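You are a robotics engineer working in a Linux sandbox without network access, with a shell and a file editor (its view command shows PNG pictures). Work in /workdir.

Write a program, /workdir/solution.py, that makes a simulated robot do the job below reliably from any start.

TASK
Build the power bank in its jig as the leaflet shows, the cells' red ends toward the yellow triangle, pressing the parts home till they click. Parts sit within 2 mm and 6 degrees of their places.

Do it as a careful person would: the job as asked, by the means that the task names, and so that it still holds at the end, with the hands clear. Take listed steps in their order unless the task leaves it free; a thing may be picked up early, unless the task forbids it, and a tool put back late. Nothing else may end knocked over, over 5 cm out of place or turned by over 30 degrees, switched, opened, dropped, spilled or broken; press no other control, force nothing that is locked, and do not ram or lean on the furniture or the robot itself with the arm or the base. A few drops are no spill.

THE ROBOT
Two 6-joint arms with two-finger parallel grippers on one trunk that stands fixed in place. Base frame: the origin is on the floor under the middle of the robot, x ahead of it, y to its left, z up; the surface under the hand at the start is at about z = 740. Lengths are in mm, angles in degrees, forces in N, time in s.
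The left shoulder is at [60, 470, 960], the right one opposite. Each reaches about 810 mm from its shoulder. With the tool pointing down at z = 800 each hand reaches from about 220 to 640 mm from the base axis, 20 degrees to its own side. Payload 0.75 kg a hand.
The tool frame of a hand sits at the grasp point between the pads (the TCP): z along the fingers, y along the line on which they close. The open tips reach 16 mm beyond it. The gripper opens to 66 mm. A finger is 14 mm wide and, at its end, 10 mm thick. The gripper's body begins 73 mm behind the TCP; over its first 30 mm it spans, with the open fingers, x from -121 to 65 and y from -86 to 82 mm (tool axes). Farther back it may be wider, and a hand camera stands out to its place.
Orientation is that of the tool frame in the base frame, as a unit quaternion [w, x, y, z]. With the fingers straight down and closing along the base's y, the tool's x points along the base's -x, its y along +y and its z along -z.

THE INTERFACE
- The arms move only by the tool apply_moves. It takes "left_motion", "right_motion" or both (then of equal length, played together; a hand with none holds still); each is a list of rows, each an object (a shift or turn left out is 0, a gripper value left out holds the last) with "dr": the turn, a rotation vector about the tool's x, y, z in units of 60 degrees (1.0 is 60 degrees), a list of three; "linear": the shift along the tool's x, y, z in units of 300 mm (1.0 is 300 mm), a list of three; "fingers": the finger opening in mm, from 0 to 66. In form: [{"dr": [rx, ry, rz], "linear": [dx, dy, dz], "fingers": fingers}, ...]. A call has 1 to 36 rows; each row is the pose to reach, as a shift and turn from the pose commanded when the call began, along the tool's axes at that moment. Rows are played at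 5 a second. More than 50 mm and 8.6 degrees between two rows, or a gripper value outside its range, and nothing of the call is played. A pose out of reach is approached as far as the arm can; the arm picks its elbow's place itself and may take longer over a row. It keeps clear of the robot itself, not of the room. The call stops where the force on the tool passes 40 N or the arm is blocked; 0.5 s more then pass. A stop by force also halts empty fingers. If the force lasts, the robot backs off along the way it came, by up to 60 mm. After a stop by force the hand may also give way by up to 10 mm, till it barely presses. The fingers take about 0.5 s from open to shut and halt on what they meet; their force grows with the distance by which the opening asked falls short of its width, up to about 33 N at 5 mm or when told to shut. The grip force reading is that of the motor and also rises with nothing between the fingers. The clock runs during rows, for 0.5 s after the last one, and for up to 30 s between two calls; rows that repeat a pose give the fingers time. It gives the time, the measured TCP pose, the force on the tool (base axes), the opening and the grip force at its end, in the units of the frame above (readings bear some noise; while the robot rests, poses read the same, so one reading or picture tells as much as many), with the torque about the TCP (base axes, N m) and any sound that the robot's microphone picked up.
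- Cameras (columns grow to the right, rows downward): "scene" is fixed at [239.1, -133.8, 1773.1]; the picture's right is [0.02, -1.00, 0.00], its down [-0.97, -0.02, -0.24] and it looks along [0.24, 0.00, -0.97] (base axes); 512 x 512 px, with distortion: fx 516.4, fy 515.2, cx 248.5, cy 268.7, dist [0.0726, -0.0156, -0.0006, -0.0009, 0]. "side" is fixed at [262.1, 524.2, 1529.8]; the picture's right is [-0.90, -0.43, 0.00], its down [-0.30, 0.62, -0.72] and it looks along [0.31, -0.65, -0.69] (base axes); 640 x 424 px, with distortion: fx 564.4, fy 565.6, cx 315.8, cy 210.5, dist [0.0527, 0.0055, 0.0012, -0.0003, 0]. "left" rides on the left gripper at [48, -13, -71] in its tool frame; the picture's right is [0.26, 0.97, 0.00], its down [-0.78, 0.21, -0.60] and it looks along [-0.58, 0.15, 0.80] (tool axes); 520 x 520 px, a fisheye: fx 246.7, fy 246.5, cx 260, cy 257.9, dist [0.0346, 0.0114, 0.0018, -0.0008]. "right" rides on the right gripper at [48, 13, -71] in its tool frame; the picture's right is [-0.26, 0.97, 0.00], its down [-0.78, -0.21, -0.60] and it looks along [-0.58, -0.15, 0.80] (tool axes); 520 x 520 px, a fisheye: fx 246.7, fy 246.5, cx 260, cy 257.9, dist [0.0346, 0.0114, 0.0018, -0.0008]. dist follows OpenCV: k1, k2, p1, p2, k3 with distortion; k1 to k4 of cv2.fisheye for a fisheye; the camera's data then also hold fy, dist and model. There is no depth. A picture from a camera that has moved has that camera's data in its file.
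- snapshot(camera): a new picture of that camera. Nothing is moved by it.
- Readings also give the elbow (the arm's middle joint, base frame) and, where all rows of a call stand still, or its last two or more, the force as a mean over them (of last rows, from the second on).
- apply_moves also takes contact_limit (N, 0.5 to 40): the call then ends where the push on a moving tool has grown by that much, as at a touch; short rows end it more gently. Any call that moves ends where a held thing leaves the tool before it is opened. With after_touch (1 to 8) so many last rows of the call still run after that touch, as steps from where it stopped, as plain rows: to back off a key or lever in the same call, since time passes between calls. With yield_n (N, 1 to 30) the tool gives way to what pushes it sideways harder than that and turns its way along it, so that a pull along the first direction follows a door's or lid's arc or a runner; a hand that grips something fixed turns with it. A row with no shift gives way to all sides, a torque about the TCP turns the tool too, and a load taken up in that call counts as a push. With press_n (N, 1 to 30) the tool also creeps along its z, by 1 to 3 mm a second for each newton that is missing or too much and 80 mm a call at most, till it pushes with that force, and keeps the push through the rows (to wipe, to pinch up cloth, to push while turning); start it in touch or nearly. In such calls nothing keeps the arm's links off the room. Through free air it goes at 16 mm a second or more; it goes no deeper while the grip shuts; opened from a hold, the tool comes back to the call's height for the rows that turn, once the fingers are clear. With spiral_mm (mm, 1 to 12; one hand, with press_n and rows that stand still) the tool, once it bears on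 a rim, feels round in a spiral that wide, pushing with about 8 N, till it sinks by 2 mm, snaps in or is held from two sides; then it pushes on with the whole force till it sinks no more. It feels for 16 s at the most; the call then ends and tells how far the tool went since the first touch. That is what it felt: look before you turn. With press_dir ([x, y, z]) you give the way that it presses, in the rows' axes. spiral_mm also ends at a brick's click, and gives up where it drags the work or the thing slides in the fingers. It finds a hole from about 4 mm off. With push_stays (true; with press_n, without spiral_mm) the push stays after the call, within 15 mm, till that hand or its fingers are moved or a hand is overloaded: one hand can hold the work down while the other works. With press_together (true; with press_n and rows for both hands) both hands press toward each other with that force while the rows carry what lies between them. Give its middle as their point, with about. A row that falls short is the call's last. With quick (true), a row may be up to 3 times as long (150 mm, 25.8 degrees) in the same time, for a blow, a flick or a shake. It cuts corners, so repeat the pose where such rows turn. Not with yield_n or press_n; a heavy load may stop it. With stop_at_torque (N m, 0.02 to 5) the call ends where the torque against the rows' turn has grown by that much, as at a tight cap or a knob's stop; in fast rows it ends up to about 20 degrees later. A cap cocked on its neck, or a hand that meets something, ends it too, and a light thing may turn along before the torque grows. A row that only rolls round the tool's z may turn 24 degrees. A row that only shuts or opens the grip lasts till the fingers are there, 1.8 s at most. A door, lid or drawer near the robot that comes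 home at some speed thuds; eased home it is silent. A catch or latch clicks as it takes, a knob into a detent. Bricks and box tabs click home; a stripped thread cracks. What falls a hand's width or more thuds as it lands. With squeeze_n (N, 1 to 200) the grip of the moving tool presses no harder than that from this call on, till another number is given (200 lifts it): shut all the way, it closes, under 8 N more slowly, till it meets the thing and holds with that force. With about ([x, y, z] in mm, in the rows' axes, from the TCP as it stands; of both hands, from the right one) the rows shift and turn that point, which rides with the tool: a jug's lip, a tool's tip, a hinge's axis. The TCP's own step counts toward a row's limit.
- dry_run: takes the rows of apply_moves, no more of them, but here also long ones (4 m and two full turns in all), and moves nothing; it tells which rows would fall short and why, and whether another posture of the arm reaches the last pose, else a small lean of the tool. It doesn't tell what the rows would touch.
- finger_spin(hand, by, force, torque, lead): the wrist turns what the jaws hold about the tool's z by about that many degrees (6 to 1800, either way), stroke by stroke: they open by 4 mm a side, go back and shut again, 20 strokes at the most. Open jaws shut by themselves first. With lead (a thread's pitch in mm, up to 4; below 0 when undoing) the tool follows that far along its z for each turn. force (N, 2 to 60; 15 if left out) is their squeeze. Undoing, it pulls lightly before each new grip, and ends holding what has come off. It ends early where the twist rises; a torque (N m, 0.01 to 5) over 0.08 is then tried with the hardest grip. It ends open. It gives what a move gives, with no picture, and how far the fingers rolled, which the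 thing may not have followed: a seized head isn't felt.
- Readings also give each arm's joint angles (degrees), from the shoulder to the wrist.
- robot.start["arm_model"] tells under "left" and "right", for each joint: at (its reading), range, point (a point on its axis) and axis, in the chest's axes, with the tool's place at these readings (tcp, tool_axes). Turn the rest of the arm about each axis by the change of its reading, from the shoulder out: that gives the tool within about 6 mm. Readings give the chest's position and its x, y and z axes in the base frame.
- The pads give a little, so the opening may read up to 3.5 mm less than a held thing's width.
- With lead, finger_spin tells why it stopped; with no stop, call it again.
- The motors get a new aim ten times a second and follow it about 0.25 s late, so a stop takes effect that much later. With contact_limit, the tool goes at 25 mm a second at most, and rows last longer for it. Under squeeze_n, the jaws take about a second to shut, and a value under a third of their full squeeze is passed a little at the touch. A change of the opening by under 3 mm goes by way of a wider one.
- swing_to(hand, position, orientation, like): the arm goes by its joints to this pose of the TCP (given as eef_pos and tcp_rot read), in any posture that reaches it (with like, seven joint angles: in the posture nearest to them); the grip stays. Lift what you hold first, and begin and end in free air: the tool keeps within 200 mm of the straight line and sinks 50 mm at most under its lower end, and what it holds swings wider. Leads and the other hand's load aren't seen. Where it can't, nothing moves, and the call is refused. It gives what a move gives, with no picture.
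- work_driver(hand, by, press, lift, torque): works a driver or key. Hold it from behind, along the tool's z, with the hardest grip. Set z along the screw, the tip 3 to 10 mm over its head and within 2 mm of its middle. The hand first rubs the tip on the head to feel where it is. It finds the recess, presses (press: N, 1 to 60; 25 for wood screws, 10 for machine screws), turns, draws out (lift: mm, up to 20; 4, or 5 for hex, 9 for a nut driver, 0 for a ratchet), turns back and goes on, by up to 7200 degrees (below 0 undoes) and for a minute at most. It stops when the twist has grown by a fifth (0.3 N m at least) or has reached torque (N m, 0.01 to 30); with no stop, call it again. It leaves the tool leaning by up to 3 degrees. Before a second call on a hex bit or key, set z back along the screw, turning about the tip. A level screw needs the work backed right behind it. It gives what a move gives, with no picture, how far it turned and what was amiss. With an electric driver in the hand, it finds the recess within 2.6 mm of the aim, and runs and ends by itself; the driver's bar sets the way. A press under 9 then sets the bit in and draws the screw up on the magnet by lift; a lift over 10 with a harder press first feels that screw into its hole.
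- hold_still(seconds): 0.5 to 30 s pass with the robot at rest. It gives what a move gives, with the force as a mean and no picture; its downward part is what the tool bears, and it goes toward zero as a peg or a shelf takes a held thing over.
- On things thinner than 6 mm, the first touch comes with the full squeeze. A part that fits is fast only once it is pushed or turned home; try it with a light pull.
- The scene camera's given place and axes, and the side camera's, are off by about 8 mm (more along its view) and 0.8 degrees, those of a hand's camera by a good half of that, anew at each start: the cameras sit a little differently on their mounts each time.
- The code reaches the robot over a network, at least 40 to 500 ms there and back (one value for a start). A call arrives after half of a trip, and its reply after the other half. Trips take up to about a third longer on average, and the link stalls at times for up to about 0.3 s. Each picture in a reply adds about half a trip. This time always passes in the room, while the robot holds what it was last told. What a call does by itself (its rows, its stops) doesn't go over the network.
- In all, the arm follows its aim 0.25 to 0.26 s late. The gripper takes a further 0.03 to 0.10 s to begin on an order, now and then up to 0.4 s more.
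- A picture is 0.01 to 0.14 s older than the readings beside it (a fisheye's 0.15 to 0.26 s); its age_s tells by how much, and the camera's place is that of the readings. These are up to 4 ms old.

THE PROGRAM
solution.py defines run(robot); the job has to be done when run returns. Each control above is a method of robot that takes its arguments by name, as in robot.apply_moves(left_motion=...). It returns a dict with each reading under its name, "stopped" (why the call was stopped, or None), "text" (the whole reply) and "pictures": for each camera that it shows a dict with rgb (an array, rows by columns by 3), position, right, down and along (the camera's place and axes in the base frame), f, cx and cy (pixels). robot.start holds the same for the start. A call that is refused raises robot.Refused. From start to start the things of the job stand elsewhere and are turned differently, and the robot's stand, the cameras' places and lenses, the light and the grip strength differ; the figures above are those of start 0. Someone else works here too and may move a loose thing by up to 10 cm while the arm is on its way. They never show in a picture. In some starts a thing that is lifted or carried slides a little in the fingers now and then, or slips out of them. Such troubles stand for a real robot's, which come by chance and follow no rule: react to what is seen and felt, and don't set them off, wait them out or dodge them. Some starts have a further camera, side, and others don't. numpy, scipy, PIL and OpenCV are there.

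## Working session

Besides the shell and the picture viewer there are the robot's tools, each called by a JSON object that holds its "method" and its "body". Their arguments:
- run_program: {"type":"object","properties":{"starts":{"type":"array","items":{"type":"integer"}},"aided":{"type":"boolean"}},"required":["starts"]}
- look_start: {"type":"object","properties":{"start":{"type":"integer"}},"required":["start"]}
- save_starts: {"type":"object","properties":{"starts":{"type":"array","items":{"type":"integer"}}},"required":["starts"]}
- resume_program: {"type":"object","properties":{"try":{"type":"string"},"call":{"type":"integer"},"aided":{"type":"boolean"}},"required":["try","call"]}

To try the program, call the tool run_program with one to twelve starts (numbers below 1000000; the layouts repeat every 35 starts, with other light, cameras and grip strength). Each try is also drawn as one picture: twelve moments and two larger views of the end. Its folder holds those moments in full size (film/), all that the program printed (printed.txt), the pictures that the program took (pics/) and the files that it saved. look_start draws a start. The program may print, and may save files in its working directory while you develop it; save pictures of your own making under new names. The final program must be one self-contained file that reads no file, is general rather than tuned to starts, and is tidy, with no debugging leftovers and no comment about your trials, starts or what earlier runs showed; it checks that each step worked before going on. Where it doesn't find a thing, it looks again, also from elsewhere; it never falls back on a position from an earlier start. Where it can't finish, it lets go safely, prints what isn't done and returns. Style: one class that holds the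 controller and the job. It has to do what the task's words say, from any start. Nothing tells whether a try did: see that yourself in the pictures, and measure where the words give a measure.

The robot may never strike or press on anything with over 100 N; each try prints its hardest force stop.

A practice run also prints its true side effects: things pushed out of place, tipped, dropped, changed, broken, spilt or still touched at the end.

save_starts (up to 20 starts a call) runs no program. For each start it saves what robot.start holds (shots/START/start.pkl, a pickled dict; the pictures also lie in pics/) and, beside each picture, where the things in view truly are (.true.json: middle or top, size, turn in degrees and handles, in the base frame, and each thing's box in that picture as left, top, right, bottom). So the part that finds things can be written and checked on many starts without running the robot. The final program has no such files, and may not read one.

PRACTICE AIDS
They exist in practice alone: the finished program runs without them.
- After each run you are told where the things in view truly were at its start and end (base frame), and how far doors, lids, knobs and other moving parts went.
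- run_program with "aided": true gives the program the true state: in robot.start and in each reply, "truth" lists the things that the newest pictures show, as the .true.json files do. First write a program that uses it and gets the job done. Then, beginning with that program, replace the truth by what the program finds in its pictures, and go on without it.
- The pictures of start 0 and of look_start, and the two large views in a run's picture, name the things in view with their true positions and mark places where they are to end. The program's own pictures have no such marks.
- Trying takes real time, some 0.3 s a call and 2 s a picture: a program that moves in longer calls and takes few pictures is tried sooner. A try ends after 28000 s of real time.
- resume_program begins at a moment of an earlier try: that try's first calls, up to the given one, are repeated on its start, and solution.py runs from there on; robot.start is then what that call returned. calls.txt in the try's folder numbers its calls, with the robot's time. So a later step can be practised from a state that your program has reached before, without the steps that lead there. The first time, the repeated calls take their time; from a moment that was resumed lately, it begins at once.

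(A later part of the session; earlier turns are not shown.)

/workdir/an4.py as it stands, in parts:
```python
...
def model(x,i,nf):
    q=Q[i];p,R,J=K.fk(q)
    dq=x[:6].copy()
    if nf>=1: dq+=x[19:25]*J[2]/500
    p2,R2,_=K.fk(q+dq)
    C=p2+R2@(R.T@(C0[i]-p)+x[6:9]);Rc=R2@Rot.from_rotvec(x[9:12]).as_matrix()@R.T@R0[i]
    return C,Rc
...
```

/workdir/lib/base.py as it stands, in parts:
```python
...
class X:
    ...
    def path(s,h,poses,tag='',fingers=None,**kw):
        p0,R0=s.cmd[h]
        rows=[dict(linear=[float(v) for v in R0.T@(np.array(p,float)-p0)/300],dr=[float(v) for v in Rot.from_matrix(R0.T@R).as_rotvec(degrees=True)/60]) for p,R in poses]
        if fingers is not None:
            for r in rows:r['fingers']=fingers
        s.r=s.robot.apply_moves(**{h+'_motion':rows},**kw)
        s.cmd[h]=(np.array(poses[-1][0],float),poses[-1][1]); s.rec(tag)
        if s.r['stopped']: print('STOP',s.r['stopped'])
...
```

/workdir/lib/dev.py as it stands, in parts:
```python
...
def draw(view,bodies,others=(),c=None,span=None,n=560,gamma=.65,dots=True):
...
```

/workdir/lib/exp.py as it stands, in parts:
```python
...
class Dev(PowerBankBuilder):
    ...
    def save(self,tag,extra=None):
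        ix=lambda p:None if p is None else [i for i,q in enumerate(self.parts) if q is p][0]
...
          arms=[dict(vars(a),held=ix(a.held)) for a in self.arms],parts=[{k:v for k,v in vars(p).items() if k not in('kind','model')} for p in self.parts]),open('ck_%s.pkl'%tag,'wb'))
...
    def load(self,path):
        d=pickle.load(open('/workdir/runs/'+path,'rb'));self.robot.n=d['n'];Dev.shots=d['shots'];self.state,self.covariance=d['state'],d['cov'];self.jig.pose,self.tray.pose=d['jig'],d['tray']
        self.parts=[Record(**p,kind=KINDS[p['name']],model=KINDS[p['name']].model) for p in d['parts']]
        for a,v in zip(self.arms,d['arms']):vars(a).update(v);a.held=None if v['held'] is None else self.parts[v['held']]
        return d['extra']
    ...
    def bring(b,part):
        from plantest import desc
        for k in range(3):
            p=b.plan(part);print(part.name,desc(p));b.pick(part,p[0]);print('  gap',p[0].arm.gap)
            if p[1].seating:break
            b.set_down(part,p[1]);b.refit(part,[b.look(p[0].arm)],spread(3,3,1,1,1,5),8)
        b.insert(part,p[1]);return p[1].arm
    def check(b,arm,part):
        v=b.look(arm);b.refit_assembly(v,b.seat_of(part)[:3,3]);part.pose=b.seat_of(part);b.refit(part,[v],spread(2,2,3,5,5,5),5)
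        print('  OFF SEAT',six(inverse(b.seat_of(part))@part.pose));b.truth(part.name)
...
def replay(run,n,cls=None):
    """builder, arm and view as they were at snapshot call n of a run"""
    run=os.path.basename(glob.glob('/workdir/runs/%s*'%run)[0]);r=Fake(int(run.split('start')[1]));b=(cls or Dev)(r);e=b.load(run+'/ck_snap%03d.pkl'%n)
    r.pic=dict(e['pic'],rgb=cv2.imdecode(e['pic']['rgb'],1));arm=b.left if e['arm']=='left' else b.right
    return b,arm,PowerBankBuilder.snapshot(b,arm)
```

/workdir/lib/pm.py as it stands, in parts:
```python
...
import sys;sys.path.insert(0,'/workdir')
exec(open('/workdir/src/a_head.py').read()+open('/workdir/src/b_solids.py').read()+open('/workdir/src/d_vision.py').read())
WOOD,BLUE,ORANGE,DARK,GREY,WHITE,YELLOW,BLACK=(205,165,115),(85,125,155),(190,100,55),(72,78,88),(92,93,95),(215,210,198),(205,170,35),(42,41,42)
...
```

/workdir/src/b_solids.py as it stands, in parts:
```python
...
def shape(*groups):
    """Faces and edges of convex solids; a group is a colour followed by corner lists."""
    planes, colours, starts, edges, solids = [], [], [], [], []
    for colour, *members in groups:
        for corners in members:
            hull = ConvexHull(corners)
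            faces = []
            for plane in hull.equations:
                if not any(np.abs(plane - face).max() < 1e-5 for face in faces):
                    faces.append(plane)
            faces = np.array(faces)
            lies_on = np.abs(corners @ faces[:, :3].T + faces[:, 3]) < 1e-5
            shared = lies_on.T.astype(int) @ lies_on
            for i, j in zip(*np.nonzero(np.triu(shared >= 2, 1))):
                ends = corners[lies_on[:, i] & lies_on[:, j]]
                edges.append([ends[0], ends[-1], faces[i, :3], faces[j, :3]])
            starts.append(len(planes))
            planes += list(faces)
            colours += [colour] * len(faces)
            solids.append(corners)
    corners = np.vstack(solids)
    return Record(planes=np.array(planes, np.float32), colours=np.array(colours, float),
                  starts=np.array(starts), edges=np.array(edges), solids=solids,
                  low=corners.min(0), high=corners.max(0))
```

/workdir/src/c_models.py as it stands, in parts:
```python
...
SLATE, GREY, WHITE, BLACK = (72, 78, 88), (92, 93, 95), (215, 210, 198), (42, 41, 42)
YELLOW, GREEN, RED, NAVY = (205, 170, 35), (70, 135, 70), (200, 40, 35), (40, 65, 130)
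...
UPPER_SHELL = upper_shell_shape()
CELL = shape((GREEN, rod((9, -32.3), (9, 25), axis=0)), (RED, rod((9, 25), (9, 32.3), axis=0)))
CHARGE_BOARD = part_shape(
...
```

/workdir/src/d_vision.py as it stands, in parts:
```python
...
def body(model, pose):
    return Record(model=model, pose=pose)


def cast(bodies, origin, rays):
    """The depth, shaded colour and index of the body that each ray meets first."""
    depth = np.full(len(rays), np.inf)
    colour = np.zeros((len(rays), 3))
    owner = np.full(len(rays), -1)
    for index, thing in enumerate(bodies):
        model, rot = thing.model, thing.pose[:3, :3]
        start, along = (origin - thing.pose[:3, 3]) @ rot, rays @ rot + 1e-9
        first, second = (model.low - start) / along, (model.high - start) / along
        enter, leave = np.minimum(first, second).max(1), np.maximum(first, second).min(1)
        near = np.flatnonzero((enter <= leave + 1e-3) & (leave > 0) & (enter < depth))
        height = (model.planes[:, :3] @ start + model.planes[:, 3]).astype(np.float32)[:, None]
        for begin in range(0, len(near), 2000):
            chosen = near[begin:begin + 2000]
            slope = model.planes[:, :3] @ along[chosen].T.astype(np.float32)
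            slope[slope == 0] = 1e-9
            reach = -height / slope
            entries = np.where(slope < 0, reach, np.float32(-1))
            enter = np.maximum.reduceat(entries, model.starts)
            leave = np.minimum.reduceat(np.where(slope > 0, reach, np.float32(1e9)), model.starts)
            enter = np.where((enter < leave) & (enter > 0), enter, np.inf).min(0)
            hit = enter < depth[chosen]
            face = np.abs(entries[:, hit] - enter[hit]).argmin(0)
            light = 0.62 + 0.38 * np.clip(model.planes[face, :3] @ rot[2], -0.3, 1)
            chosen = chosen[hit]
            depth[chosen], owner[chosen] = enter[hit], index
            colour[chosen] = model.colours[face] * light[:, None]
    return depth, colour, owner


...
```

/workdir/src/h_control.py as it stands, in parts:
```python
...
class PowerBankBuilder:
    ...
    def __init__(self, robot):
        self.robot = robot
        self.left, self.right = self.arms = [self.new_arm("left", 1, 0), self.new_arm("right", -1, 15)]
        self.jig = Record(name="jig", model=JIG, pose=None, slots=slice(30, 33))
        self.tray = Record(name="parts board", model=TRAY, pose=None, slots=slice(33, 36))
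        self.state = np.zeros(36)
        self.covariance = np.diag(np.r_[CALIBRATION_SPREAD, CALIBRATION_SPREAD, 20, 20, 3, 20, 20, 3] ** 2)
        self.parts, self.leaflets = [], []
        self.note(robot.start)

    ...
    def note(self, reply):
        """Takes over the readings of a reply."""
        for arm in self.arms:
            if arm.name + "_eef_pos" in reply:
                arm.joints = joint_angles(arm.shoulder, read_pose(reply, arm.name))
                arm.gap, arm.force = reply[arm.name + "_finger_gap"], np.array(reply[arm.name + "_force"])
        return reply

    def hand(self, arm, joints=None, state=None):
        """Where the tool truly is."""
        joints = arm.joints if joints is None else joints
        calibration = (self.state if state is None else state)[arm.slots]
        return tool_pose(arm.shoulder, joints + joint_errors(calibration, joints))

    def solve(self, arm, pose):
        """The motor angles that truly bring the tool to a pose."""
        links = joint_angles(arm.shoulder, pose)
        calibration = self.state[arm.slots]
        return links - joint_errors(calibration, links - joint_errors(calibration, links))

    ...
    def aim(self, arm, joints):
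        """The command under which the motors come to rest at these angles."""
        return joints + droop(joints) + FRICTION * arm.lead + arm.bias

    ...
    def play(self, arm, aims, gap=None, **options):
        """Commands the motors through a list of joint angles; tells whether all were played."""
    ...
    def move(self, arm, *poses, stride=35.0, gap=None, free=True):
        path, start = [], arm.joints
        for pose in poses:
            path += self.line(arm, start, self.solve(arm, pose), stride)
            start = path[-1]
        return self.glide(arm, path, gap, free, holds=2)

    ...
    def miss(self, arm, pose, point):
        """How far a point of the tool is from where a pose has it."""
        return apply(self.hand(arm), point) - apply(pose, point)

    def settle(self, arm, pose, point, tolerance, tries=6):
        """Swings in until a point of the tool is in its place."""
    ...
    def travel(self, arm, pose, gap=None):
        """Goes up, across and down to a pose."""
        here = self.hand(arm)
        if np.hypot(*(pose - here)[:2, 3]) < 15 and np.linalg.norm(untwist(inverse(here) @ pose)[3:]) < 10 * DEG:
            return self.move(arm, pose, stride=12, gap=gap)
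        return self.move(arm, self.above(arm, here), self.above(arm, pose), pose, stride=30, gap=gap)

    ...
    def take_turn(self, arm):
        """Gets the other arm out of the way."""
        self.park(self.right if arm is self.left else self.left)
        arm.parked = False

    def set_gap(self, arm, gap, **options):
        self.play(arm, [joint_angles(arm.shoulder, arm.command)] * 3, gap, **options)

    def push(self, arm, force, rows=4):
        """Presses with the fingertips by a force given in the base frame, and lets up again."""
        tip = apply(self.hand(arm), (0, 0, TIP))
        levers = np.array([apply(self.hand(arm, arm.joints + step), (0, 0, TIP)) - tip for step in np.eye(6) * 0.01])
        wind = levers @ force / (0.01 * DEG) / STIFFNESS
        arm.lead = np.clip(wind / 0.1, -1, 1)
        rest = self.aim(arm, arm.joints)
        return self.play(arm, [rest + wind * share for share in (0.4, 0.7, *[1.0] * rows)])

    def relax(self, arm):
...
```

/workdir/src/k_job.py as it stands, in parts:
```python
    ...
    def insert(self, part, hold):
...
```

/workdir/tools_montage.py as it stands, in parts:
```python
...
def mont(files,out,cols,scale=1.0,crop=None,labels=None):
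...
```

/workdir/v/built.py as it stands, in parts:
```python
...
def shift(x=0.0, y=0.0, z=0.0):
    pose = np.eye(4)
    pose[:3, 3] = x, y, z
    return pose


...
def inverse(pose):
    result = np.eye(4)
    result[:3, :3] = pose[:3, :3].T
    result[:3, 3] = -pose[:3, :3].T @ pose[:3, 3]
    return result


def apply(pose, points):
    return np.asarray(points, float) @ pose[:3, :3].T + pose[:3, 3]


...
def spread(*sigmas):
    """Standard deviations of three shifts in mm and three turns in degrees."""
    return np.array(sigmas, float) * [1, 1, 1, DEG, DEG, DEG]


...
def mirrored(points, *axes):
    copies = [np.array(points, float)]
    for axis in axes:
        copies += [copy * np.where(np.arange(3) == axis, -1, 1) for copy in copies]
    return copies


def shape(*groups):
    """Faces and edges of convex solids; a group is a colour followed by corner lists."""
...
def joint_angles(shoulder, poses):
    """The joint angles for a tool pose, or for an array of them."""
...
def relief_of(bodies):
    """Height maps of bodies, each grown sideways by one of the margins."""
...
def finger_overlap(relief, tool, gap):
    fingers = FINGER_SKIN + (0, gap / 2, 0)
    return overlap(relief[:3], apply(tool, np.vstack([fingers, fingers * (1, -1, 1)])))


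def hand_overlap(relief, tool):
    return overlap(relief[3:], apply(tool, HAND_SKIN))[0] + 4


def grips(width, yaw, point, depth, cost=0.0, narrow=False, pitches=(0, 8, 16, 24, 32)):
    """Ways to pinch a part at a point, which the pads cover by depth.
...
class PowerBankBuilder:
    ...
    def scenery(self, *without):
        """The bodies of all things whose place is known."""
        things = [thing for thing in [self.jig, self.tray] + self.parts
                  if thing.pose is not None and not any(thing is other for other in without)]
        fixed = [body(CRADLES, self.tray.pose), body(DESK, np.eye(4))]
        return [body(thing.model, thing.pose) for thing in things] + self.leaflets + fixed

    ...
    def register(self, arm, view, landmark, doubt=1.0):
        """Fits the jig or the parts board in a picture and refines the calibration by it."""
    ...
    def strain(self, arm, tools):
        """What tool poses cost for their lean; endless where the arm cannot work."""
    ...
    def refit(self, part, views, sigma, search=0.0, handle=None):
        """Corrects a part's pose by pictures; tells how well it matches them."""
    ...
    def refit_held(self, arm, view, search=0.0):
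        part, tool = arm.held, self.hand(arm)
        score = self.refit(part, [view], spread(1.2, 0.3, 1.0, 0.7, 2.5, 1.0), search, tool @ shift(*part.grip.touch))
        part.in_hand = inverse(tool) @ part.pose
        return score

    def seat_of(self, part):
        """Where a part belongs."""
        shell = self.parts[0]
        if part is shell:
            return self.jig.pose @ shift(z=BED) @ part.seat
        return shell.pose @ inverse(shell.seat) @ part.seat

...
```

```bash
cd /workdir; cat lib/dev.py lib/exp.py solution.py plantest.py fv.py tools_montage.py tab2.py; ls runs
```

```text
# development harness: builds the namespace from src/, logs calls and views
import glob,pickle,time,sys,os
SRC=''.join(open(f).read() for f in sorted(glob.glob('/workdir/src/*.py')))
exec(compile(SRC,'/workdir/v/built.py','exec'));open('/workdir/v/built.py','w').write(SRC)
np.set_printoptions(precision=2,suppress=True,linewidth=200)
def six(T):return untwist(T)*[1,1,1,1/DEG,1/DEG,1/DEG]
def draw(view,bodies,others=(),c=None,span=None,n=560,gamma=.65,dots=True):
    e=outline(view,list(bodies),list(others),1.5);px=project(view,e.points)
    if c is None and len(px): x0,y0=np.maximum(px.min(0)-12,0).astype(int);s=int(np.ptp(px,axis=0).max()+24)
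    elif c is None: x0=y0=0;s=520
    else: s=span;x0,y0=(project(view,np.array(c,float))-s/2).astype(int)
    k=n/s;im=cv2.warpAffine(np.ascontiguousarray(view.rgb[...,::-1]),np.array([[k,0,-x0*k],[0,k,-y0*k]],float),(n,n),flags=cv2.INTER_CUBIC)
    im=(255*(im/255.)**gamma).astype(np.uint8)
    for p in px if dots else []:
        u,v=np.round((p-[x0,y0])*k).astype(int)
        if 0<=u<n-1 and 0<=v<n-1:im[v:v+2,u:u+2]=(0,255,0)
    return im
class Spy:
    def __init__(s,robot):s.r=robot;s.start=robot.start;s.Refused=robot.Refused;s.n=0;s.keys=set();s.last=robot.start;s.truth=robot.start.get('truth')
    def __getattr__(s,k):
        f=getattr(s.r,k)
        def g(**kw):
            r=f(**kw);s.n+=1;s.last=r
            if r.get('truth') is not None:s.truth=r['truth']
            extra=[l for l in r.get('text','').split('\n') if l and not l.startswith(('clock','left','right','chest'))]
            new=set(r)-s.keys;s.keys|=new
            if new and s.n>12:print('NEWKEYS',{k:str(r[k])[:100] for k in new})
            if extra and k!='snapshot':print('  [%d %s]'%(s.n,k),' | '.join(extra)[:400])
            return r
        return g
def true_things(robot):
    t=robot.truth;return t['things'] if isinstance(t,dict) else t
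TRUE_NAME={'cell':'lithium cell','indicator':'charge indicator','button':'power button','window':'indicator window'}
def shot_things(s):
    import json
    th={}
    for f in glob.glob(f'/workdir/shots/{s%35}/pics/*.true.json'):
        for t in json.load(open(f))['things']: th[(t['name'],tuple(t['centre']))]=t
    return list(th.values())
# experiment helpers
from lib.dev import *
import lib.dev as D
from tools_montage import mont
FITS=[]
_fit=D.fit
def spy_fit(views,group,others,handle,sigma,*a,**k):
    f=_fit(views,group,others,handle,sigma,*a,**k);f.views,f.group,f.others=views,group,others;D.LAST=f;return f
D.fit=spy_fit
def setup_truth(b,s):
    T=shot_things(s);used=[]
    c=np.array([t for t in T if t['name']=='upper shell'][0]['centre'])
    for l,o in((b.jig,[37,187]),(b.tray,[52,-28])):
        b.state[l.slots]=[c[0]+o[0],c[1]+o[1],0];l.pose=b.landmark_pose(l,b.state)
    for name,x,y,z in STEPS:
        t=[t for t in T if t['name']==TRUE_NAME.get(name,name) and not any(t is u for u in used)]
        pose=None
        if t:used.append(t[0]);pose=shift(*t[0]['centre'])@turn(z=t[0]['yaw']+90)
        b.parts.append(Record(name=name,kind=KINDS[name],model=KINDS[name].model,pose=pose,seat=shift(x,y,z),done=False,in_hand=None,grip=None))
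class Dev(PowerBankBuilder):
    shots=0
    def show(self,tag,span=None,c=None):
        f=D.LAST;G=[body(t.model,f.motion@t.pose) for t in f.group];Dev.shots+=1
        print('  fit#%d %s'%(Dev.shots,tag),six(twist(f.step)),'%.2f %d'%(f.score,f.count))
        try:
            if c is None:cv2.imwrite('f%03d.jpg'%Dev.shots,draw(f.views[-1],G,f.others,n=400))
            else:cv2.imwrite('f%03d.jpg'%Dev.shots,draw(f.views[-1],G,f.others,c,span,n=400))
        except Exception as e:print('draw',e)
    def refit(self,part,*a,**k):
        r=super().refit(part,*a,**k);self.show(part.name);return r
    def refit_assembly(self,view,point):
        super().refit_assembly(view,point);self.show('asm',260,point)
    def settle(self,arm,pose,point,*a,**k):
        n=self.robot.n;r=super().settle(arm,pose,point,*a,**k);print('  settle',r,self.robot.n-n,self.miss(arm,pose,point));return r
    def snapshot(self,arm):
        v=super().snapshot(arm);p=self.robot.last['pictures'][arm.name];self.save('snap%03d'%self.robot.n,dict(arm=arm.name,pic=dict(p,rgb=cv2.imencode('.png',p['rgb'])[1])));return v
    def save(self,tag,extra=None):
        ix=lambda p:None if p is None else [i for i,q in enumerate(self.parts) if q is p][0]
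        pickle.dump(dict(extra=extra,n=self.robot.n,shots=Dev.shots,state=self.state,cov=self.covariance,jig=self.jig.pose,tray=self.tray.pose,
          arms=[dict(vars(a),held=ix(a.held)) for a in self.arms],parts=[{k:v for k,v in vars(p).items() if k not in('kind','model')} for p in self.parts]),open('ck_%s.pkl'%tag,'wb'))
        if not extra:print('CHECKPOINT',tag,'call',self.robot.n)
    def load(self,path):
        d=pickle.load(open('/workdir/runs/'+path,'rb'));self.robot.n=d['n'];Dev.shots=d['shots'];self.state,self.covariance=d['state'],d['cov'];self.jig.pose,self.tray.pose=d['jig'],d['tray']
        self.parts=[Record(**p,kind=KINDS[p['name']],model=KINDS[p['name']].model) for p in d['parts']]
        for a,v in zip(self.arms,d['arms']):vars(a).update(v);a.held=None if v['held'] is None else self.parts[v['held']]
        return d['extra']
    def survey(b,arm):
        j=b.jig.pose[:3,3];t=b.tray.pose[:3,3];b.take_turn(arm)
        P=[(j+[0,-20,170],0),(j+[-60,0,90],-90),(j+[0,20,80],-170),(j+[-80,-60,130],70),(j+[40,0,80],0),(j+[-50,0,70],-30)] if arm.side>0 else [(t+[-40,-40,190],0),(t+[-100,-100,100],90),(t+[80,-120,100],170),(t+[-100,60,130],-70),(t+[60,-60,90],0),(t+[-120,-120,80],30)]
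        V=[]
        for i,(p,yaw) in enumerate(P):
            for lean in range(0,40,5):
                a=np.arctan2(*(p-arm.shoulder)[1::-1])/DEG
                pose=shift(*p)@turn(z=a)@turn(y=-lean)@turn(z=yaw-a)@DOWN
                if b.strain(arm,pose)<99:break
            else:print('skip');continue
            b.travel(arm,pose,(66,24)[i%2]);v=b.snapshot(arm);V.append((i%2,v))
            for l in((b.jig,b.tray) if arm.side>0 else (b.tray,b.jig)):
                if not b.register(arm,v,l,5 if i<2 else 1):print('   no',l.name)
        for k,g in enumerate((66,24)):b.calibrate_mount(arm,[v for i,v in V if i==k],g);print('mount',six(twist(D.LAST.step)),D.LAST.score)
        print(b.state[arm.slots],b.state[30:])
    def bring(b,part):
        from plantest import desc
        for k in range(3):
            p=b.plan(part);print(part.name,desc(p));b.pick(part,p[0]);print('  gap',p[0].arm.gap)
            if p[1].seating:break
            b.set_down(part,p[1]);b.refit(part,[b.look(p[0].arm)],spread(3,3,1,1,1,5),8)
        b.insert(part,p[1]);return p[1].arm
    def check(b,arm,part):
        v=b.look(arm);b.refit_assembly(v,b.seat_of(part)[:3,3]);part.pose=b.seat_of(part);b.refit(part,[v],spread(2,2,3,5,5,5),5)
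        print('  OFF SEAT',six(inverse(b.seat_of(part))@part.pose));b.truth(part.name)
    def press_test(b,arm,point,forces=(5,10,15,20,25,30),yaw=0):
        pose=shift(*point)@turn(z=yaw)@DOWN@shift(z=-TIP)
        b.travel(arm,shift(z=16)@pose,0);b.settle(arm,shift(z=5)@pose,(0,0,TIP),.8);b.move(arm,shift(z=-1)@pose,stride=1,free=False)
        print('  touch',b.miss(arm,pose,(0,0,TIP)),arm.force)
        for f in forces:b.push(arm,np.array([0,0,-f]));print('  push',f,b.miss(arm,pose,(0,0,TIP)),arm.force)
        b.move(arm,shift(z=25)@pose,stride=5);b.set_gap(arm,50)
    def truth(self,name):
        for t in true_things(self.robot) or []:
            if t['name']==TRUE_NAME.get(name,name):print('  TRUE',t['name'],t['centre'],t['yaw'],t['tilt'],t['foot_top_z'])

class Fake:
    Refused=Exception;n=0
    def __init__(s,start):s.start=pickle.load(open('/workdir/shots/%d/start.pkl'%(start%35),'rb'))
    def snapshot(s,camera):return dict(pictures={camera:s.pic})
def replay(run,n,cls=None):
    """builder, arm and view as they were at snapshot call n of a run"""
    run=os.path.basename(glob.glob('/workdir/runs/%s*'%run)[0]);r=Fake(int(run.split('start')[1]));b=(cls or Dev)(r);e=b.load(run+'/ck_snap%03d.pkl'%n)
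    r.pic=dict(e['pic'],rgb=cv2.imdecode(e['pic']['rgb'],1));arm=b.left if e['arm']=='left' else b.right
    return b,arm,PowerBankBuilder.snapshot(b,arm)
import sys; sys.path.insert(0,'/workdir')
from lib.exp import *
def run(robot):
    robot=Spy(robot);b=Dev(robot);b.load('018_start22/ck_in0.pkl');print(robot.start.keys())
    for i,part in enumerate(b.parts[:5]):
        arm=b.left
        if i:arm=b.bring(part);b.check(arm,part);part.done=True;b.save('in%d'%i)
        if i in(0,1,3):
            top=apply(part.pose,(0,0,0))+[0,0,(4.4,9,9,9)[i]];b.press_test(arm,top);b.check(arm,part);b.save('pressed%d'%i)
    print(robot.keys)
from lib.exp import *
def desc(p):
    if not p:return None
    a,b=p;lean=lambda h:np.arccos(-(h.pose@a.grip.pose)[2,2])/DEG
    return '%s cost %.1f+%.1f+%.1f w%g lean %.0f/%.0f gap %g rise %.1f %s'%(a.arm.name,a.grip.cost,a.cost,b.cost,a.grip.width,lean(a),lean(b),a.gap,b.rise,'SEAT' if b.seating else (b.pose[:3,3],round(heading(b.pose))))
if __name__=='__main__':
 for s in map(int,sys.argv[1:]):
  r=Fake(s);b=Dev(r);setup_truth(b,s);print('start',s,b.jig.pose[:2,3])
  for part in b.parts:
    if part.pose is None:continue
    for k in range(3):
        t=time.time();p=b.plan(part);print('  ',part.name,desc(p),'%.1fs'%(time.time()-t),flush=True)
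        if not p:break
        part.pose=p[1].pose
        if p[1].seating:break
    part.pose=b.seat_of(part);part.done=True
import sys,glob
from tools_montage import mont
fs=sorted(glob.glob('/workdir/runs/%s*/f[0-9]*.jpg'%sys.argv[1]))
if len(sys.argv)>2:
    want=eval('list(%s)'%sys.argv[2]);fs=[f for f in fs if int(f[-7:-4]) in want]
mont(fs,'/workdir/v/a.png',4,labels=[f[-7:-4] for f in fs])
import sys,cv2,numpy as np
def mont(files,out,cols,scale=1.0,crop=None,labels=None):
    ims=[]
    for i,f in enumerate(files):
        im=cv2.imread(f) if isinstance(f,str) else f.copy()
        if crop: im=im[crop[1]:crop[3],crop[0]:crop[2]]
        if scale!=1: im=cv2.resize(im,None,fx=scale,fy=scale,interpolation=cv2.INTER_CUBIC if scale>1 else cv2.INTER_AREA)
        im=np.ascontiguousarray(im)
        if labels: cv2.putText(im,str(labels[i]),(4,16),0,0.55,(0,255,255),2)
        ims.append(im)
    h=max(i.shape[0] for i in ims);w=max(i.shape[1] for i in ims)
    rows=(len(ims)+cols-1)//cols
    M=np.zeros((rows*h,cols*w,3),np.uint8)
    for k,i in enumerate(ims): M[k//cols*h:k//cols*h+i.shape[0],k%cols*w:k%cols*w+i.shape[1]]=i
    cv2.imwrite(out,M)
import json,glob,numpy as np
def things(s):
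    th={}
    for f in glob.glob(f'/workdir/shots/{s}/pics/*.true.json'):
        for t in json.load(open(f))['things']: th[(t['name'],tuple(t['centre']))]=t
    return list(th.values())
if __name__=='__main__':
  print(sorted({t['name'] for s in range(35) for t in things(s)}))
  for s in range(35):
    T=things(s);j=[t for t in T if 'jig' in t['name'] and 'power' in t['name'].lower()] or [t for t in T if 'jig' in t['name']]
    o=[]
    for k,n in(('c','lithium cell'),('b','power button'),('p','port panel'),('t','torch panel')):
        for t in T:
            if t['name']==n:
                c=t['centre'];o.append('%s%d/%d%s'%(k,np.hypot(c[0]-60,c[1]-470),np.hypot(c[0]-60,c[1]+470),'*' if t['tilt']>3 else ''))
    print(s,[int(x) for x in j[0]['centre'][:2]] if j else None,' '.join(o))
003_start5
004_start21
005_start21
005_start8
006_start21
007_start22
008_start16
009_start17
009_start22
010_start17
010_start22
011_start22
012_start22
013_start22
013_start8
014_start22
014_start8
015_start22
015_start8
016_start22
017_start22
018_start22
019_start22
```

```bash
cd /workdir; ls shots/22 shots/22/pics start0/pics runs/019_start22 | head -80; cat shots/22/pics/000_scene.true.json | head -c 2500; tail -30 runs/019_start22/printed.txt
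```

```text
runs/019_start22:
calls.txt
ck_in1.pkl
ck_in2.pkl
ck_in3.pkl
ck_in4.pkl
ck_pressed0.pkl
ck_pressed1.pkl
ck_pressed3.pkl
ck_snap077.pkl
ck_snap081.pkl
ck_snap083.pkl
ck_snap088.pkl
ck_snap090.pkl
ck_snap095.pkl
ck_snap101.pkl
ck_snap103.pkl
ck_snap107.pkl
ck_snap110.pkl
ck_snap112.pkl
ck_snap118.pkl
ck_snap130.pkl
ck_snap135.pkl
ck_snap137.pkl
ck_snap142.pkl
ck_snap144.pkl
ck_snap149.pkl
ck_snap154.pkl
ck_snap156.pkl
ck_snap164.pkl
ck_snap167.pkl
ck_snap169.pkl
ck_snap175.pkl
ck_snap180.pkl
ck_snap182.pkl
ck_snap186.pkl
ck_snap189.pkl
ck_snap194.pkl
ck_snap199.pkl
ck_snap201.pkl
ck_snap207.pkl
ck_snap210.pkl
ck_snap212.pkl
ck_snap220.pkl
ck_snap235.pkl
ck_snap240.pkl
ck_snap242.pkl
ck_snap247.pkl
ck_snap250.pkl
ck_snap255.pkl
ck_snap260.pkl
ck_snap262.pkl
ck_snap267.pkl
ck_snap270.pkl
ck_snap272.pkl
ck_snap282.pkl
f010.jpg
f011.jpg
f012.jpg
f013.jpg
f014.jpg
f015.jpg
f016.jpg
f017.jpg
f018.jpg
f019.jpg
f020.jpg
f021.jpg
f022.jpg
f023.jpg
f024.jpg
f025.jpg
f026.jpg
f027.jpg
f028.jpg
f029.jpg
f030.jpg
f031.jpg
f032.jpg
f033.jpg
{"time_s": 0.0, "things": [{"name": "lower shell", "centre": [328.0, 93.0, 760.0], "size": [48.0, 176.0, 14.0], "yaw": -90.0, "tilt": 0, "foot_top_z": [753.0, 766.0], "box": [229, 253, 276, 341]}, {"name": "upper shell", "centre": [328.0, 13.0, 759.0], "size": [48.0, 176.0, 11.0], "yaw": -90.0, "tilt": 0, "foot_top_z": [753.0, 764.0], "box": [267, 243, 314, 330]}, {"name": "lithium cell", "centre": [557.0, -179.0, 749.0], "size": [18.0, 65.0, 18.0], "yaw": -97.0, "tilt": 0, "foot_top_z": [740.0, 758.0], "box": [336, 149, 350, 179]}, {"name": "lithium cell", "centre": [394.0, -190.0, 749.0], "size": [18.0, 65.0, 18.0], "yaw": -152.0, "tilt": 0, "foot_top_z": [740.0, 758.0], "box": [358, 227, 381, 245]}, {"name": "lithium cell", "centre":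 [325.0, -140.0, 754.0], "size": [18.0, 65.0, 18.0], "yaw": 44.0, "tilt": 0, "foot_top_z": [745.0, 763.0], "box": [349, 253, 371, 283]}, {"name": "lithium cell", "centre": [652.0, -110.0, 749.0], "size": [18.0, 65.0, 18.0], "yaw": 98.0, "tilt": 0, "foot_top_z": [740.0, 758.0], "box": [290, 118, 310, 148]}, {"name": "charge board", "centre": [480.0, 93.0, 755.0], "size": [40.0, 22.0, 5.0], "yaw": -90.0, "tilt": 0, "foot_top_z": [753.0, 758.0], "box": [222, 222, 244, 237]}, {"name": "charge indicator", "centre": [480.0, 35.0, 758.0], "size": [20.0, 12.0, 10.0], "yaw": -90.0, "tilt": 0, "foot_top_z": [753.0, 763.0], "box": [253, 217, 264, 226]}, {"name": "power button", "centre": [291.0, -198.0, 747.0], "size": [9.0, 9.0, 15.0], "yaw": -69.0, "tilt": 0, "foot_top_z": [740.0, 755.0], "box": [388, 274, 394, 279]}, {"name": "indicator window", "centre": [480.0, -55.0, 755.0], "size": [25.0, 17.0, 3.0], "yaw": -90.0, "tilt": 0, "foot_top_z": [753.0, 756.0], "box": [292, 205, 306, 216]}, {"name": "port panel", "centre": [441.0, 30.0, 754.0], "size": [39.0, 6.0, 19.0], "yaw": 88.0, "tilt": 0, "foot_top_z": [745.0, 764.0], "box": [257, 234, 275, 242]}, {"name": "torch panel", "centre": [547.0, 72.0, 752.0], "size": [39.0, 6.0, 19.0], "yaw": 0.0, "tilt": 8, "foot_top_z": [740.0, 764.0], "box": [230, 189, 237, 208]}, {"name": "power bank parts board", "centre": [380.0, -15.0, 751.0], "size": [280.0, 300.0, 23.0], "yaw": -90.0, "tilt": 0, "foot_top_z": [740.0, 763.0], "box": [213, 179, 380, 347]}, {"name": "power bank jig", "centre": [365.0, 200.0, 753.0], "size": [84.0, 228.0, 27.0], "yaw": -90.0, "tilt": 0, "foot_top_z": [740.0, 767.0], "box": [169, 245, 232, 353]}, {"name": "replacement screen", "centre": [305.0, -283.0, 754.0], "sizeCHECKPOINT pressed3 call 235
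cell right cost 2.5+5.1+4.0 w18 lean 25/24 gap 27 rise 0.0 (array([316.  , -60.  , 754.07]), -90)
  fit#58 cell [ 0.05  0.75 -2.34 -0.7   0.62  0.11] 0.70 88
  fit#59 cell [ 0.25  0.05 -0.16  0.04 -0.09 -0.12] 0.69 191
  settle True 2 [-0.02 -0.28  0.68]
  fit#60 cell [-0.6  -0.15 -0.74  0.15 -0.38  0.68] 0.67 92
  gap 17.4
  fit#61 cell [ 0.11  0.02 -0.41  0.02  0.11  0.1 ] 0.61 93
  fit#62 cell [-0.84  0.02 -0.43  0.11  0.04  0.32] 0.50 102
cell left cost 0.0+1.1+4.9 w18 lean 8/2 gap 27 rise 12.2 SEAT
  fit#63 cell [ 0.07 -1.94 -0.48  0.93  0.08 -0.22] 0.63 93
  fit#64 cell [ 0.12 -0.01 -0.16 -0.03 -0.05  0.13] 0.60 220
  settle True 2 [-0.6  -0.34  0.31]
  fit#65 cell [ 0.7   0.05 -0.51  0.    0.11 -0.31] 0.68 124
  gap 17.1
  fit#66 cell [ 0.08 -0.03 -0.47 -0.02  0.74  0.05] 0.55 98
  fit#67 asm [ 0.23  0.07  0.33 -0.15  0.01 -0.17] 0.58 718
  fit#68 cell [-0.02  0.02  0.03  0.   -0.06  0.08] 0.47 121
  fit#69 asm [ 0.06 -0.15  0.03  0.2  -0.01  0.05] 0.53 695
  settle False 6 [ 0.07 -0.69  0.81]
  entry 13.0 rise 12.2 [ 0.19 -1.26 11.9 ]
  fit#70 asm [-0.64  0.28  0.57 -0.42 -0.23 -0.08] 0.60 827
  fit#71 cell [-2.83 -0.01  3.91 -0.71  8.32  1.72] 0.72 92
  OFF SEAT [-2.82  0.05  3.92 -0.81  8.35  1.5 ]
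  TRUE lithium cell [342.0, 212.0, 771.0] -91.0 18 [760.0, 782.0]
  TRUE lithium cell [410.0, 212.0, 777.0] -89.0 9 [765.0, 788.0]
  TRUE lithium cell [342.0, 189.0, 771.0] -90.0 10 [761.0, 781.0]
  TRUE lithium cell [410.0, 189.0, 778.0] -91.0 22 [766.0, 790.0]
CHECKPOINT in4 call 282
{'clock', 'heard', "right joints allow a turn about the tool's z of", 'right_grasp_force', 'chest axes', 'stopped', "left joints allow a turn about the tool's z of", 'right_moment', 'truth', 'left_moment', 'left_tcp_rot', 'left_joint angles', 'right_eef_pos', 'right_tcp_rot', 'left_grasp_force', 'right_finger_gap', 'left_elbow', 'chest position', 'taken', 'right_mean force', 'left_eef_pos', 'left_force', 'right_joint angles', 'pictures', 'right_elbow', 'left_mean force', 'text', 'left_finger_gap', 'right_force'}
```

View /workdir/start0/pics/000_scene.png

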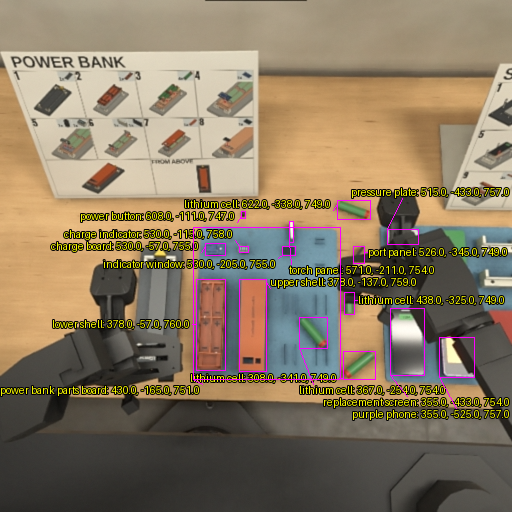

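```bash
cd /workdir; head -3 runs/019_start22/calls.txt; tail -3 runs/019_start22/calls.txt; grep -n -i "snap\b\|heard" runs/019_start22/printed.txt | head; python3 - <<'E'
import re
p='/workdir/src/d_vision.py';s=open(p).read()
s=s.replace("""            enter = np.where((enter < leave) & (enter > 0), enter, np.inf).min(0)
            hit = enter < depth[chosen]
            face = np.abs(entries[:, hit] - enter[hit]).argmin(0)
""","""            enter = np.where((enter < leave) & (enter > 0), enter, np.inf)
            solid, enter = enter.argmin(0), enter.min(0)
            hit = enter < depth[chosen]
            face = (entries[:, hit] * (model.owners[:, None] == solid[hit])).argmax(0)
""")
open(p,'w').write(s)
p='/workdir/src/b_solids.py';s=open(p).read()
s=s.replace("planes, colours, starts, edges, solids = [], [], [], [], []","planes, colours, owners, edges, solids = [], [], [], [], []")
s=s.replace("            starts.append(len(planes))\n","")
s=s.replace("            solids.append(corners)\n","            owners += [len(solids)] * len(faces)\n            solids.append(corners)\n")
s=s.replace("""starts=np.array(starts), edges=np.array(edges), solids=solids,
""","""owners=np.array(owners), starts=np.searchsorted(owners, range(len(solids))),
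                  edges=np.array(edges), solids=solids,
""").replace("solids=solids,\n                  low=","solids=solids, low=")
open(p,'w').write(s)
E
cat > t1.py <<'E'
from lib.exp import *
ims=[]
for n in (118,175,220,282,130,235,270,272):
    b,arm,v=replay('019',n)
    for l in (b.jig,b.tray):b.register(arm,v,l)
    k={118:1,175:2,220:3,282:4,130:1,235:3,270:4,272:4}[n]
    part=b.parts[k]
    for q in b.parts[1:k]:q.pose=shift(z=7*(q.seat[0,3]>0))@b.seat_of(q)
    if arm.held: 
        b.refit_held(arm,v)
    else:
      for dz in (0,7):
        part.pose=shift(z=dz)@b.seat_of(part);b.refit(part,[v],spread(2,2,3,5,5,5),3)
        print(n,dz,six(inverse(b.seat_of(part))@part.pose))
    ims.append(draw(v,[body(part.model,part.pose)],b.scenery(part),n=400))
mont(ims,'/workdir/v/a.png',4)
E
mkdir -p scratch; cd scratch; timeout 300 ../py ../t1.py
```

```text
1 0.8 s swing_to
2 1.8 s swing_to
3 6.0 s apply_moves
280 676.5 s apply_moves
281 678.5 s apply_moves
282 678.6 s snapshot
52:NEWKEYS {'heard': 'snap'}
53:  [126 apply_moves] heard: snap
121:  [226 apply_moves] heard: snap
165:{'clock', 'heard', "right joints allow a turn about the tool's z of", 'right_grasp_force', 'chest axes', 'stopped', "left joints allow a turn about the tool's z of", 'right_moment', 'truth', 'left_moment', 'left_tcp_rot', 'left_joint angles', 'right_eef_pos', 'right_tcp_rot', 'left_grasp_force', 'right_finger_gap', 'left_elbow', 'chest position', 'taken', 'right_mean force', 'left_eef_pos', 'left_force', 'right_joint angles', 'pictures', 'right_elbow', 'left_mean force', 'text', 'left_finger_gap', 'right_force'}
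  fit#24 cell [ 2.46  0.09  2.78  0.2  -0.   -1.43] 0.69 119
118 0 [ 2.46  0.15  2.77  0.2  -0.02 -1.43]
  fit#25 cell [-0.22 -1.08  1.95  1.35  7.27  0.53] 0.75 118
118 7 [-0.21 -0.96  8.96  1.27  7.29  0.44]
  fit#40 cell [ 2.34  1.51  3.34  0.55 -4.49 -0.82] 0.72 105
175 0 [ 2.35  1.65  3.26  0.59 -4.51 -0.66]
  fit#41 cell [-0.99 -0.01  2.2   0.66  3.11  1.49] 0.80 125
175 7 [-0.92  0.31  9.2   0.64  3.17  1.37]
  fit#54 cell [ 0.78  1.16  6.46  0.48 -3.82 -1.33] 0.58 91
220 0 [ 0.82  1.42  6.41  0.52 -3.86 -1.19]
  fit#55 cell [-0.56  0.2   2.18 -0.59 -0.35 -0.52] 0.63 88
220 7 [-0.48  0.54  9.17 -0.59 -0.38 -0.5 ]
  fit#70 cell [-0.47 -0.23  6.62  0.24  0.75 -0.  ] 0.73 123
282 0 [-0.48 -0.02  6.62  0.23  0.75 -0.03]
  fit#71 cell [-1.32 -0.4   1.08  3.59  2.14  0.03] 0.80 121
282 7 [-1.32 -0.15  8.09  3.57  2.19 -0.04]
  fit#26 cell [-3.07 -0.16  4.21 -0.39  5.52  0.47] 0.71 136
130 0 [-3.08 -0.09  4.21 -0.46  5.53  0.34]
  fit#27 cell [-2.97 -0.19 -2.08 -0.3   7.92  0.8 ] 0.73 135
130 7 [-2.98 -0.1   4.92 -0.39  7.93  0.61]
  fit#56 cell [-0.64 -1.    4.14 -1.22  5.26  1.08] 0.93 124
235 0 [-0.59 -0.88  4.18 -1.29  5.28  0.92]
  fit#57 cell [-2.96 -1.25 -0.62  1.14  0.38  0.28] 0.78 145
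235 7 [-2.89 -1.08  6.44  1.13  0.4   0.26]
  fit#66 cell [ 0.07 -0.1  -0.81 -0.03  0.55  0.14] 0.67 127
  fit#68 cell [-0.1  -0.05 -0.21 -0.01 -0.42  0.23] 0.59 143
```

View /workdir/v/a.png

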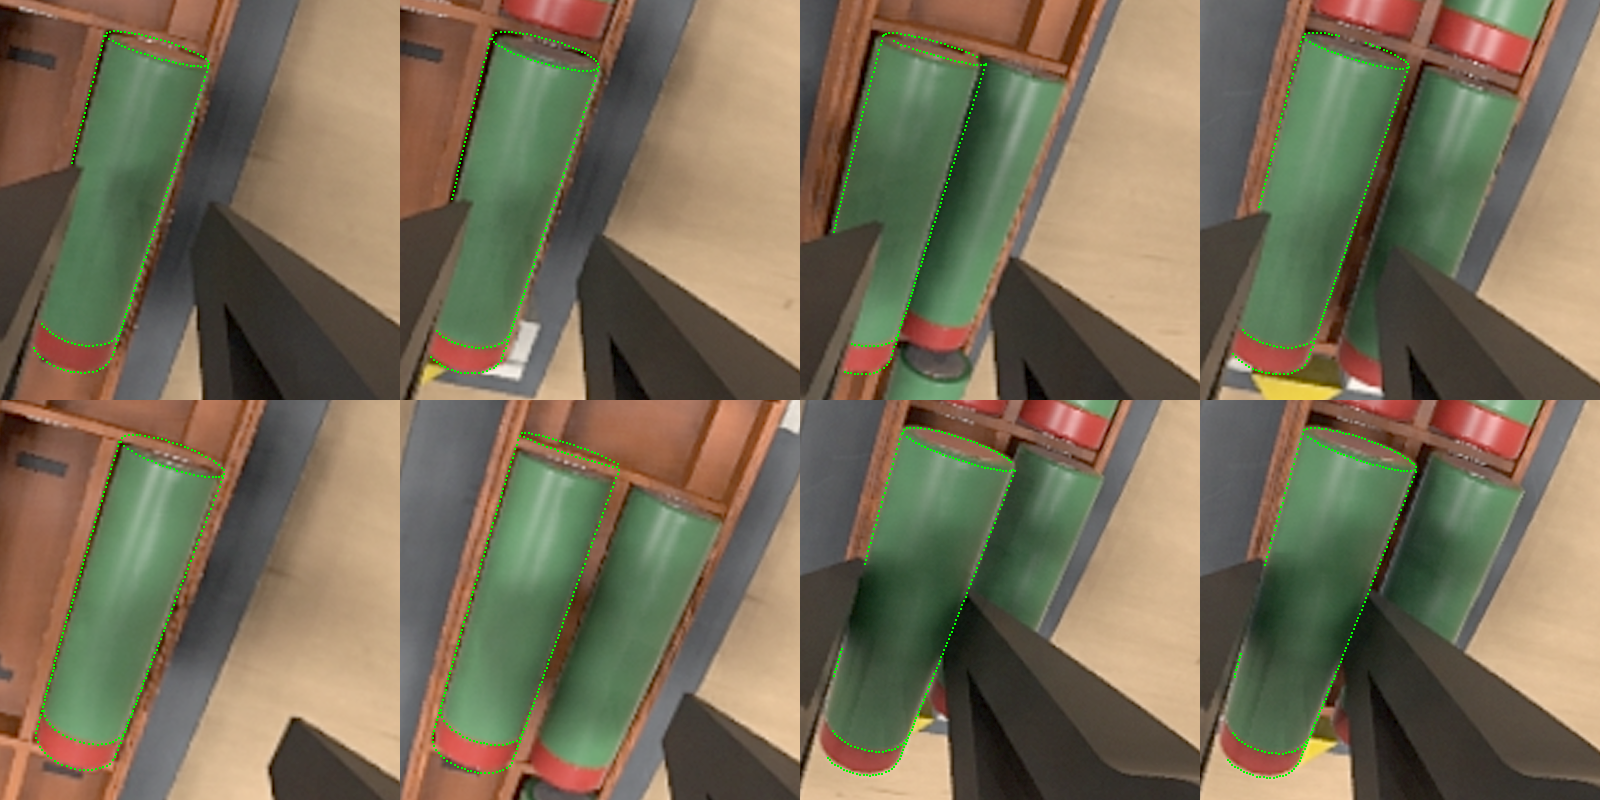

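```bash
cd /workdir; python3 - <<'E'
p='/workdir/src/c_models.py';s=open(p).read()
s=s.replace("""CELL = shape((GREEN, rod((9, -32.3), (9, 25), axis=0)), (RED, rod((9, 25), (9, 32.3), axis=0)))""",
"""CELL = shape((GREEN, rod((9, -32.3), (9, 25), axis=0)), (RED, rod((9, 25), (9, 32.3), axis=0)),
             (GREY, *mirrored(rod((8.2, 32.3), (8.2, 32.35), axis=0), 0)))""")
open(p,'w').write(s)
p='/workdir/src/h_control.py';s=open(p).read()
s=s.replace("""        self.parts, self.leaflets = [], []
""","""        self.parts, self.leaflets, self.clicks = [], [], 0
""")
s=s.replace("""        for arm in self.arms:
            if arm.name + "_eef_pos" in reply:""","""        self.clicks += "snap" in str(reply.get("heard"))
        for arm in self.arms:
            if arm.name + "_eef_pos" in reply:""")
s=s.replace('''    def push(self, arm, force, rows=4):
        """Presses with the fingertips by a force given in the base frame, and lets up again."""
        tip = apply(self.hand(arm), (0, 0, TIP))
        levers = np.array([apply(self.hand(arm, arm.joints + step), (0, 0, TIP)) - tip for step in np.eye(6) * 0.01])
        wind = levers @ force / (0.01 * DEG) / STIFFNESS
        arm.lead = np.clip(wind / 0.1, -1, 1)
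        rest = self.aim(arm, arm.joints)
        return self.play(arm, [rest + wind * share for share in (0.4, 0.7, *[1.0] * rows)])
''','''    def push(self, arm, pose, point, force):
        """Bears down with a point of the tool, which is kept over the place that a pose gives it."""
        joints = self.solve(arm, shift(z=self.miss(arm, pose, point)[2]) @ pose)
        heights = np.array([apply(self.hand(arm, joints + step), point)[2] for step in np.eye(7, 6) * 0.01])
        wind = (heights[6] - heights[:6]) * force / (0.01 * DEG) / STIFFNESS
        arm.lead = np.clip(wind / 0.1, -1, 1)
        start, goal = joint_angles(arm.shoulder, arm.command), self.aim(arm, joints) + wind
        return self.play(arm, [start + (goal - start) * share for share in (0.3, 0.6, 0.8, 1, 1, 1)])
''')
open(p,'w').write(s)
p='/workdir/src/k_job.py';s=open(p).read()
s+='''
    def press(self, part, point, rest, forces=(4, 8, 12, 16, 20, 24, 28, 32)):
        """Presses with shut fingers on a point of a part that lies rest above its seat, till it clicks."""
        relief, clicks = relief_of(self.scenery(part)), self.clicks
        ways = [way for yaw in (0, 45, 90, 135) for way in grips(0, yaw, point, 0, narrow=True)]
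        tools = self.seat_of(part) @ [way.pose for way in ways]
        clutter = np.array([np.clip(finger_overlap(relief, tool, 0) + 0.3, 0, 1) @ (60, 12, 2)
                            + 1000 * (hand_overlap(relief, tool) > 0) for tool in tools])
        costs = np.array([self.strain(arm, tools) + clutter + 2 * arm.parked
                          + np.abs(self.solve(arm, tools)[:, 5] - arm.joints[5]) / 200 for arm in self.arms])
        side, index = np.unravel_index(costs.argmin(), costs.shape)
        arm, pose, touch = self.arms[side], tools[index], ways[index].touch
        self.take_turn(arm)
        self.travel(arm, shift(z=rest + 14) @ pose, 0)
        self.settle(arm, shift(z=rest + 4) @ pose, touch, 0.8)
        self.move(arm, shift(z=rest - 1) @ pose, stride=1, free=False)
        print("  touch", costs.min(), self.miss(arm, pose, touch), arm.force)
        for force in forces:
            if self.clicks > clicks:
                break
            self.push(arm, pose, touch, force)
            print("  push", force, self.miss(arm, pose, touch), arm.force)
        self.move(arm, shift(z=25) @ pose, stride=5)
        self.set_gap(arm, 50)
        return arm
'''
open(p,'w').write(s)
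E
cat > solution.py <<'E'
import sys; sys.path.insert(0,'/workdir')
from lib.exp import *
TOP={'cell':(0,0,9),'charge board':(0,5,-.6),'indicator':(0,0,4.8),'button':(0,0,7.5),'torch panel':(0,0,9.3),'port panel':(0,0,9.3),'upper shell':(0,0,5.4),'window':(0,0,1.5)}
def run(robot):
    robot=Spy(robot);b=Dev(robot);b.load('019_start22/ck_in4.pkl')
    for p in b.parts[1:5]:p.pose=b.seat_of(p)
    for i in (2,4):
        p=b.parts[i];b.press(p,TOP[p.name],7);b.check(b.left,p);p.pose=b.seat_of(p)
    b.save('cells')
    for i in (5,6,7):
        p=b.parts[i];arm=b.bring(p);b.check(arm,p);b.save('in%d'%i)
        rest=np.clip((p.pose-b.seat_of(p))[2,3],0,8)
        arm=b.press(p,TOP[p.name],rest);b.check(arm,p);p.done=True;p.pose=b.seat_of(p);b.save('pressed%d'%i)
E
```

```text
(no output)
```

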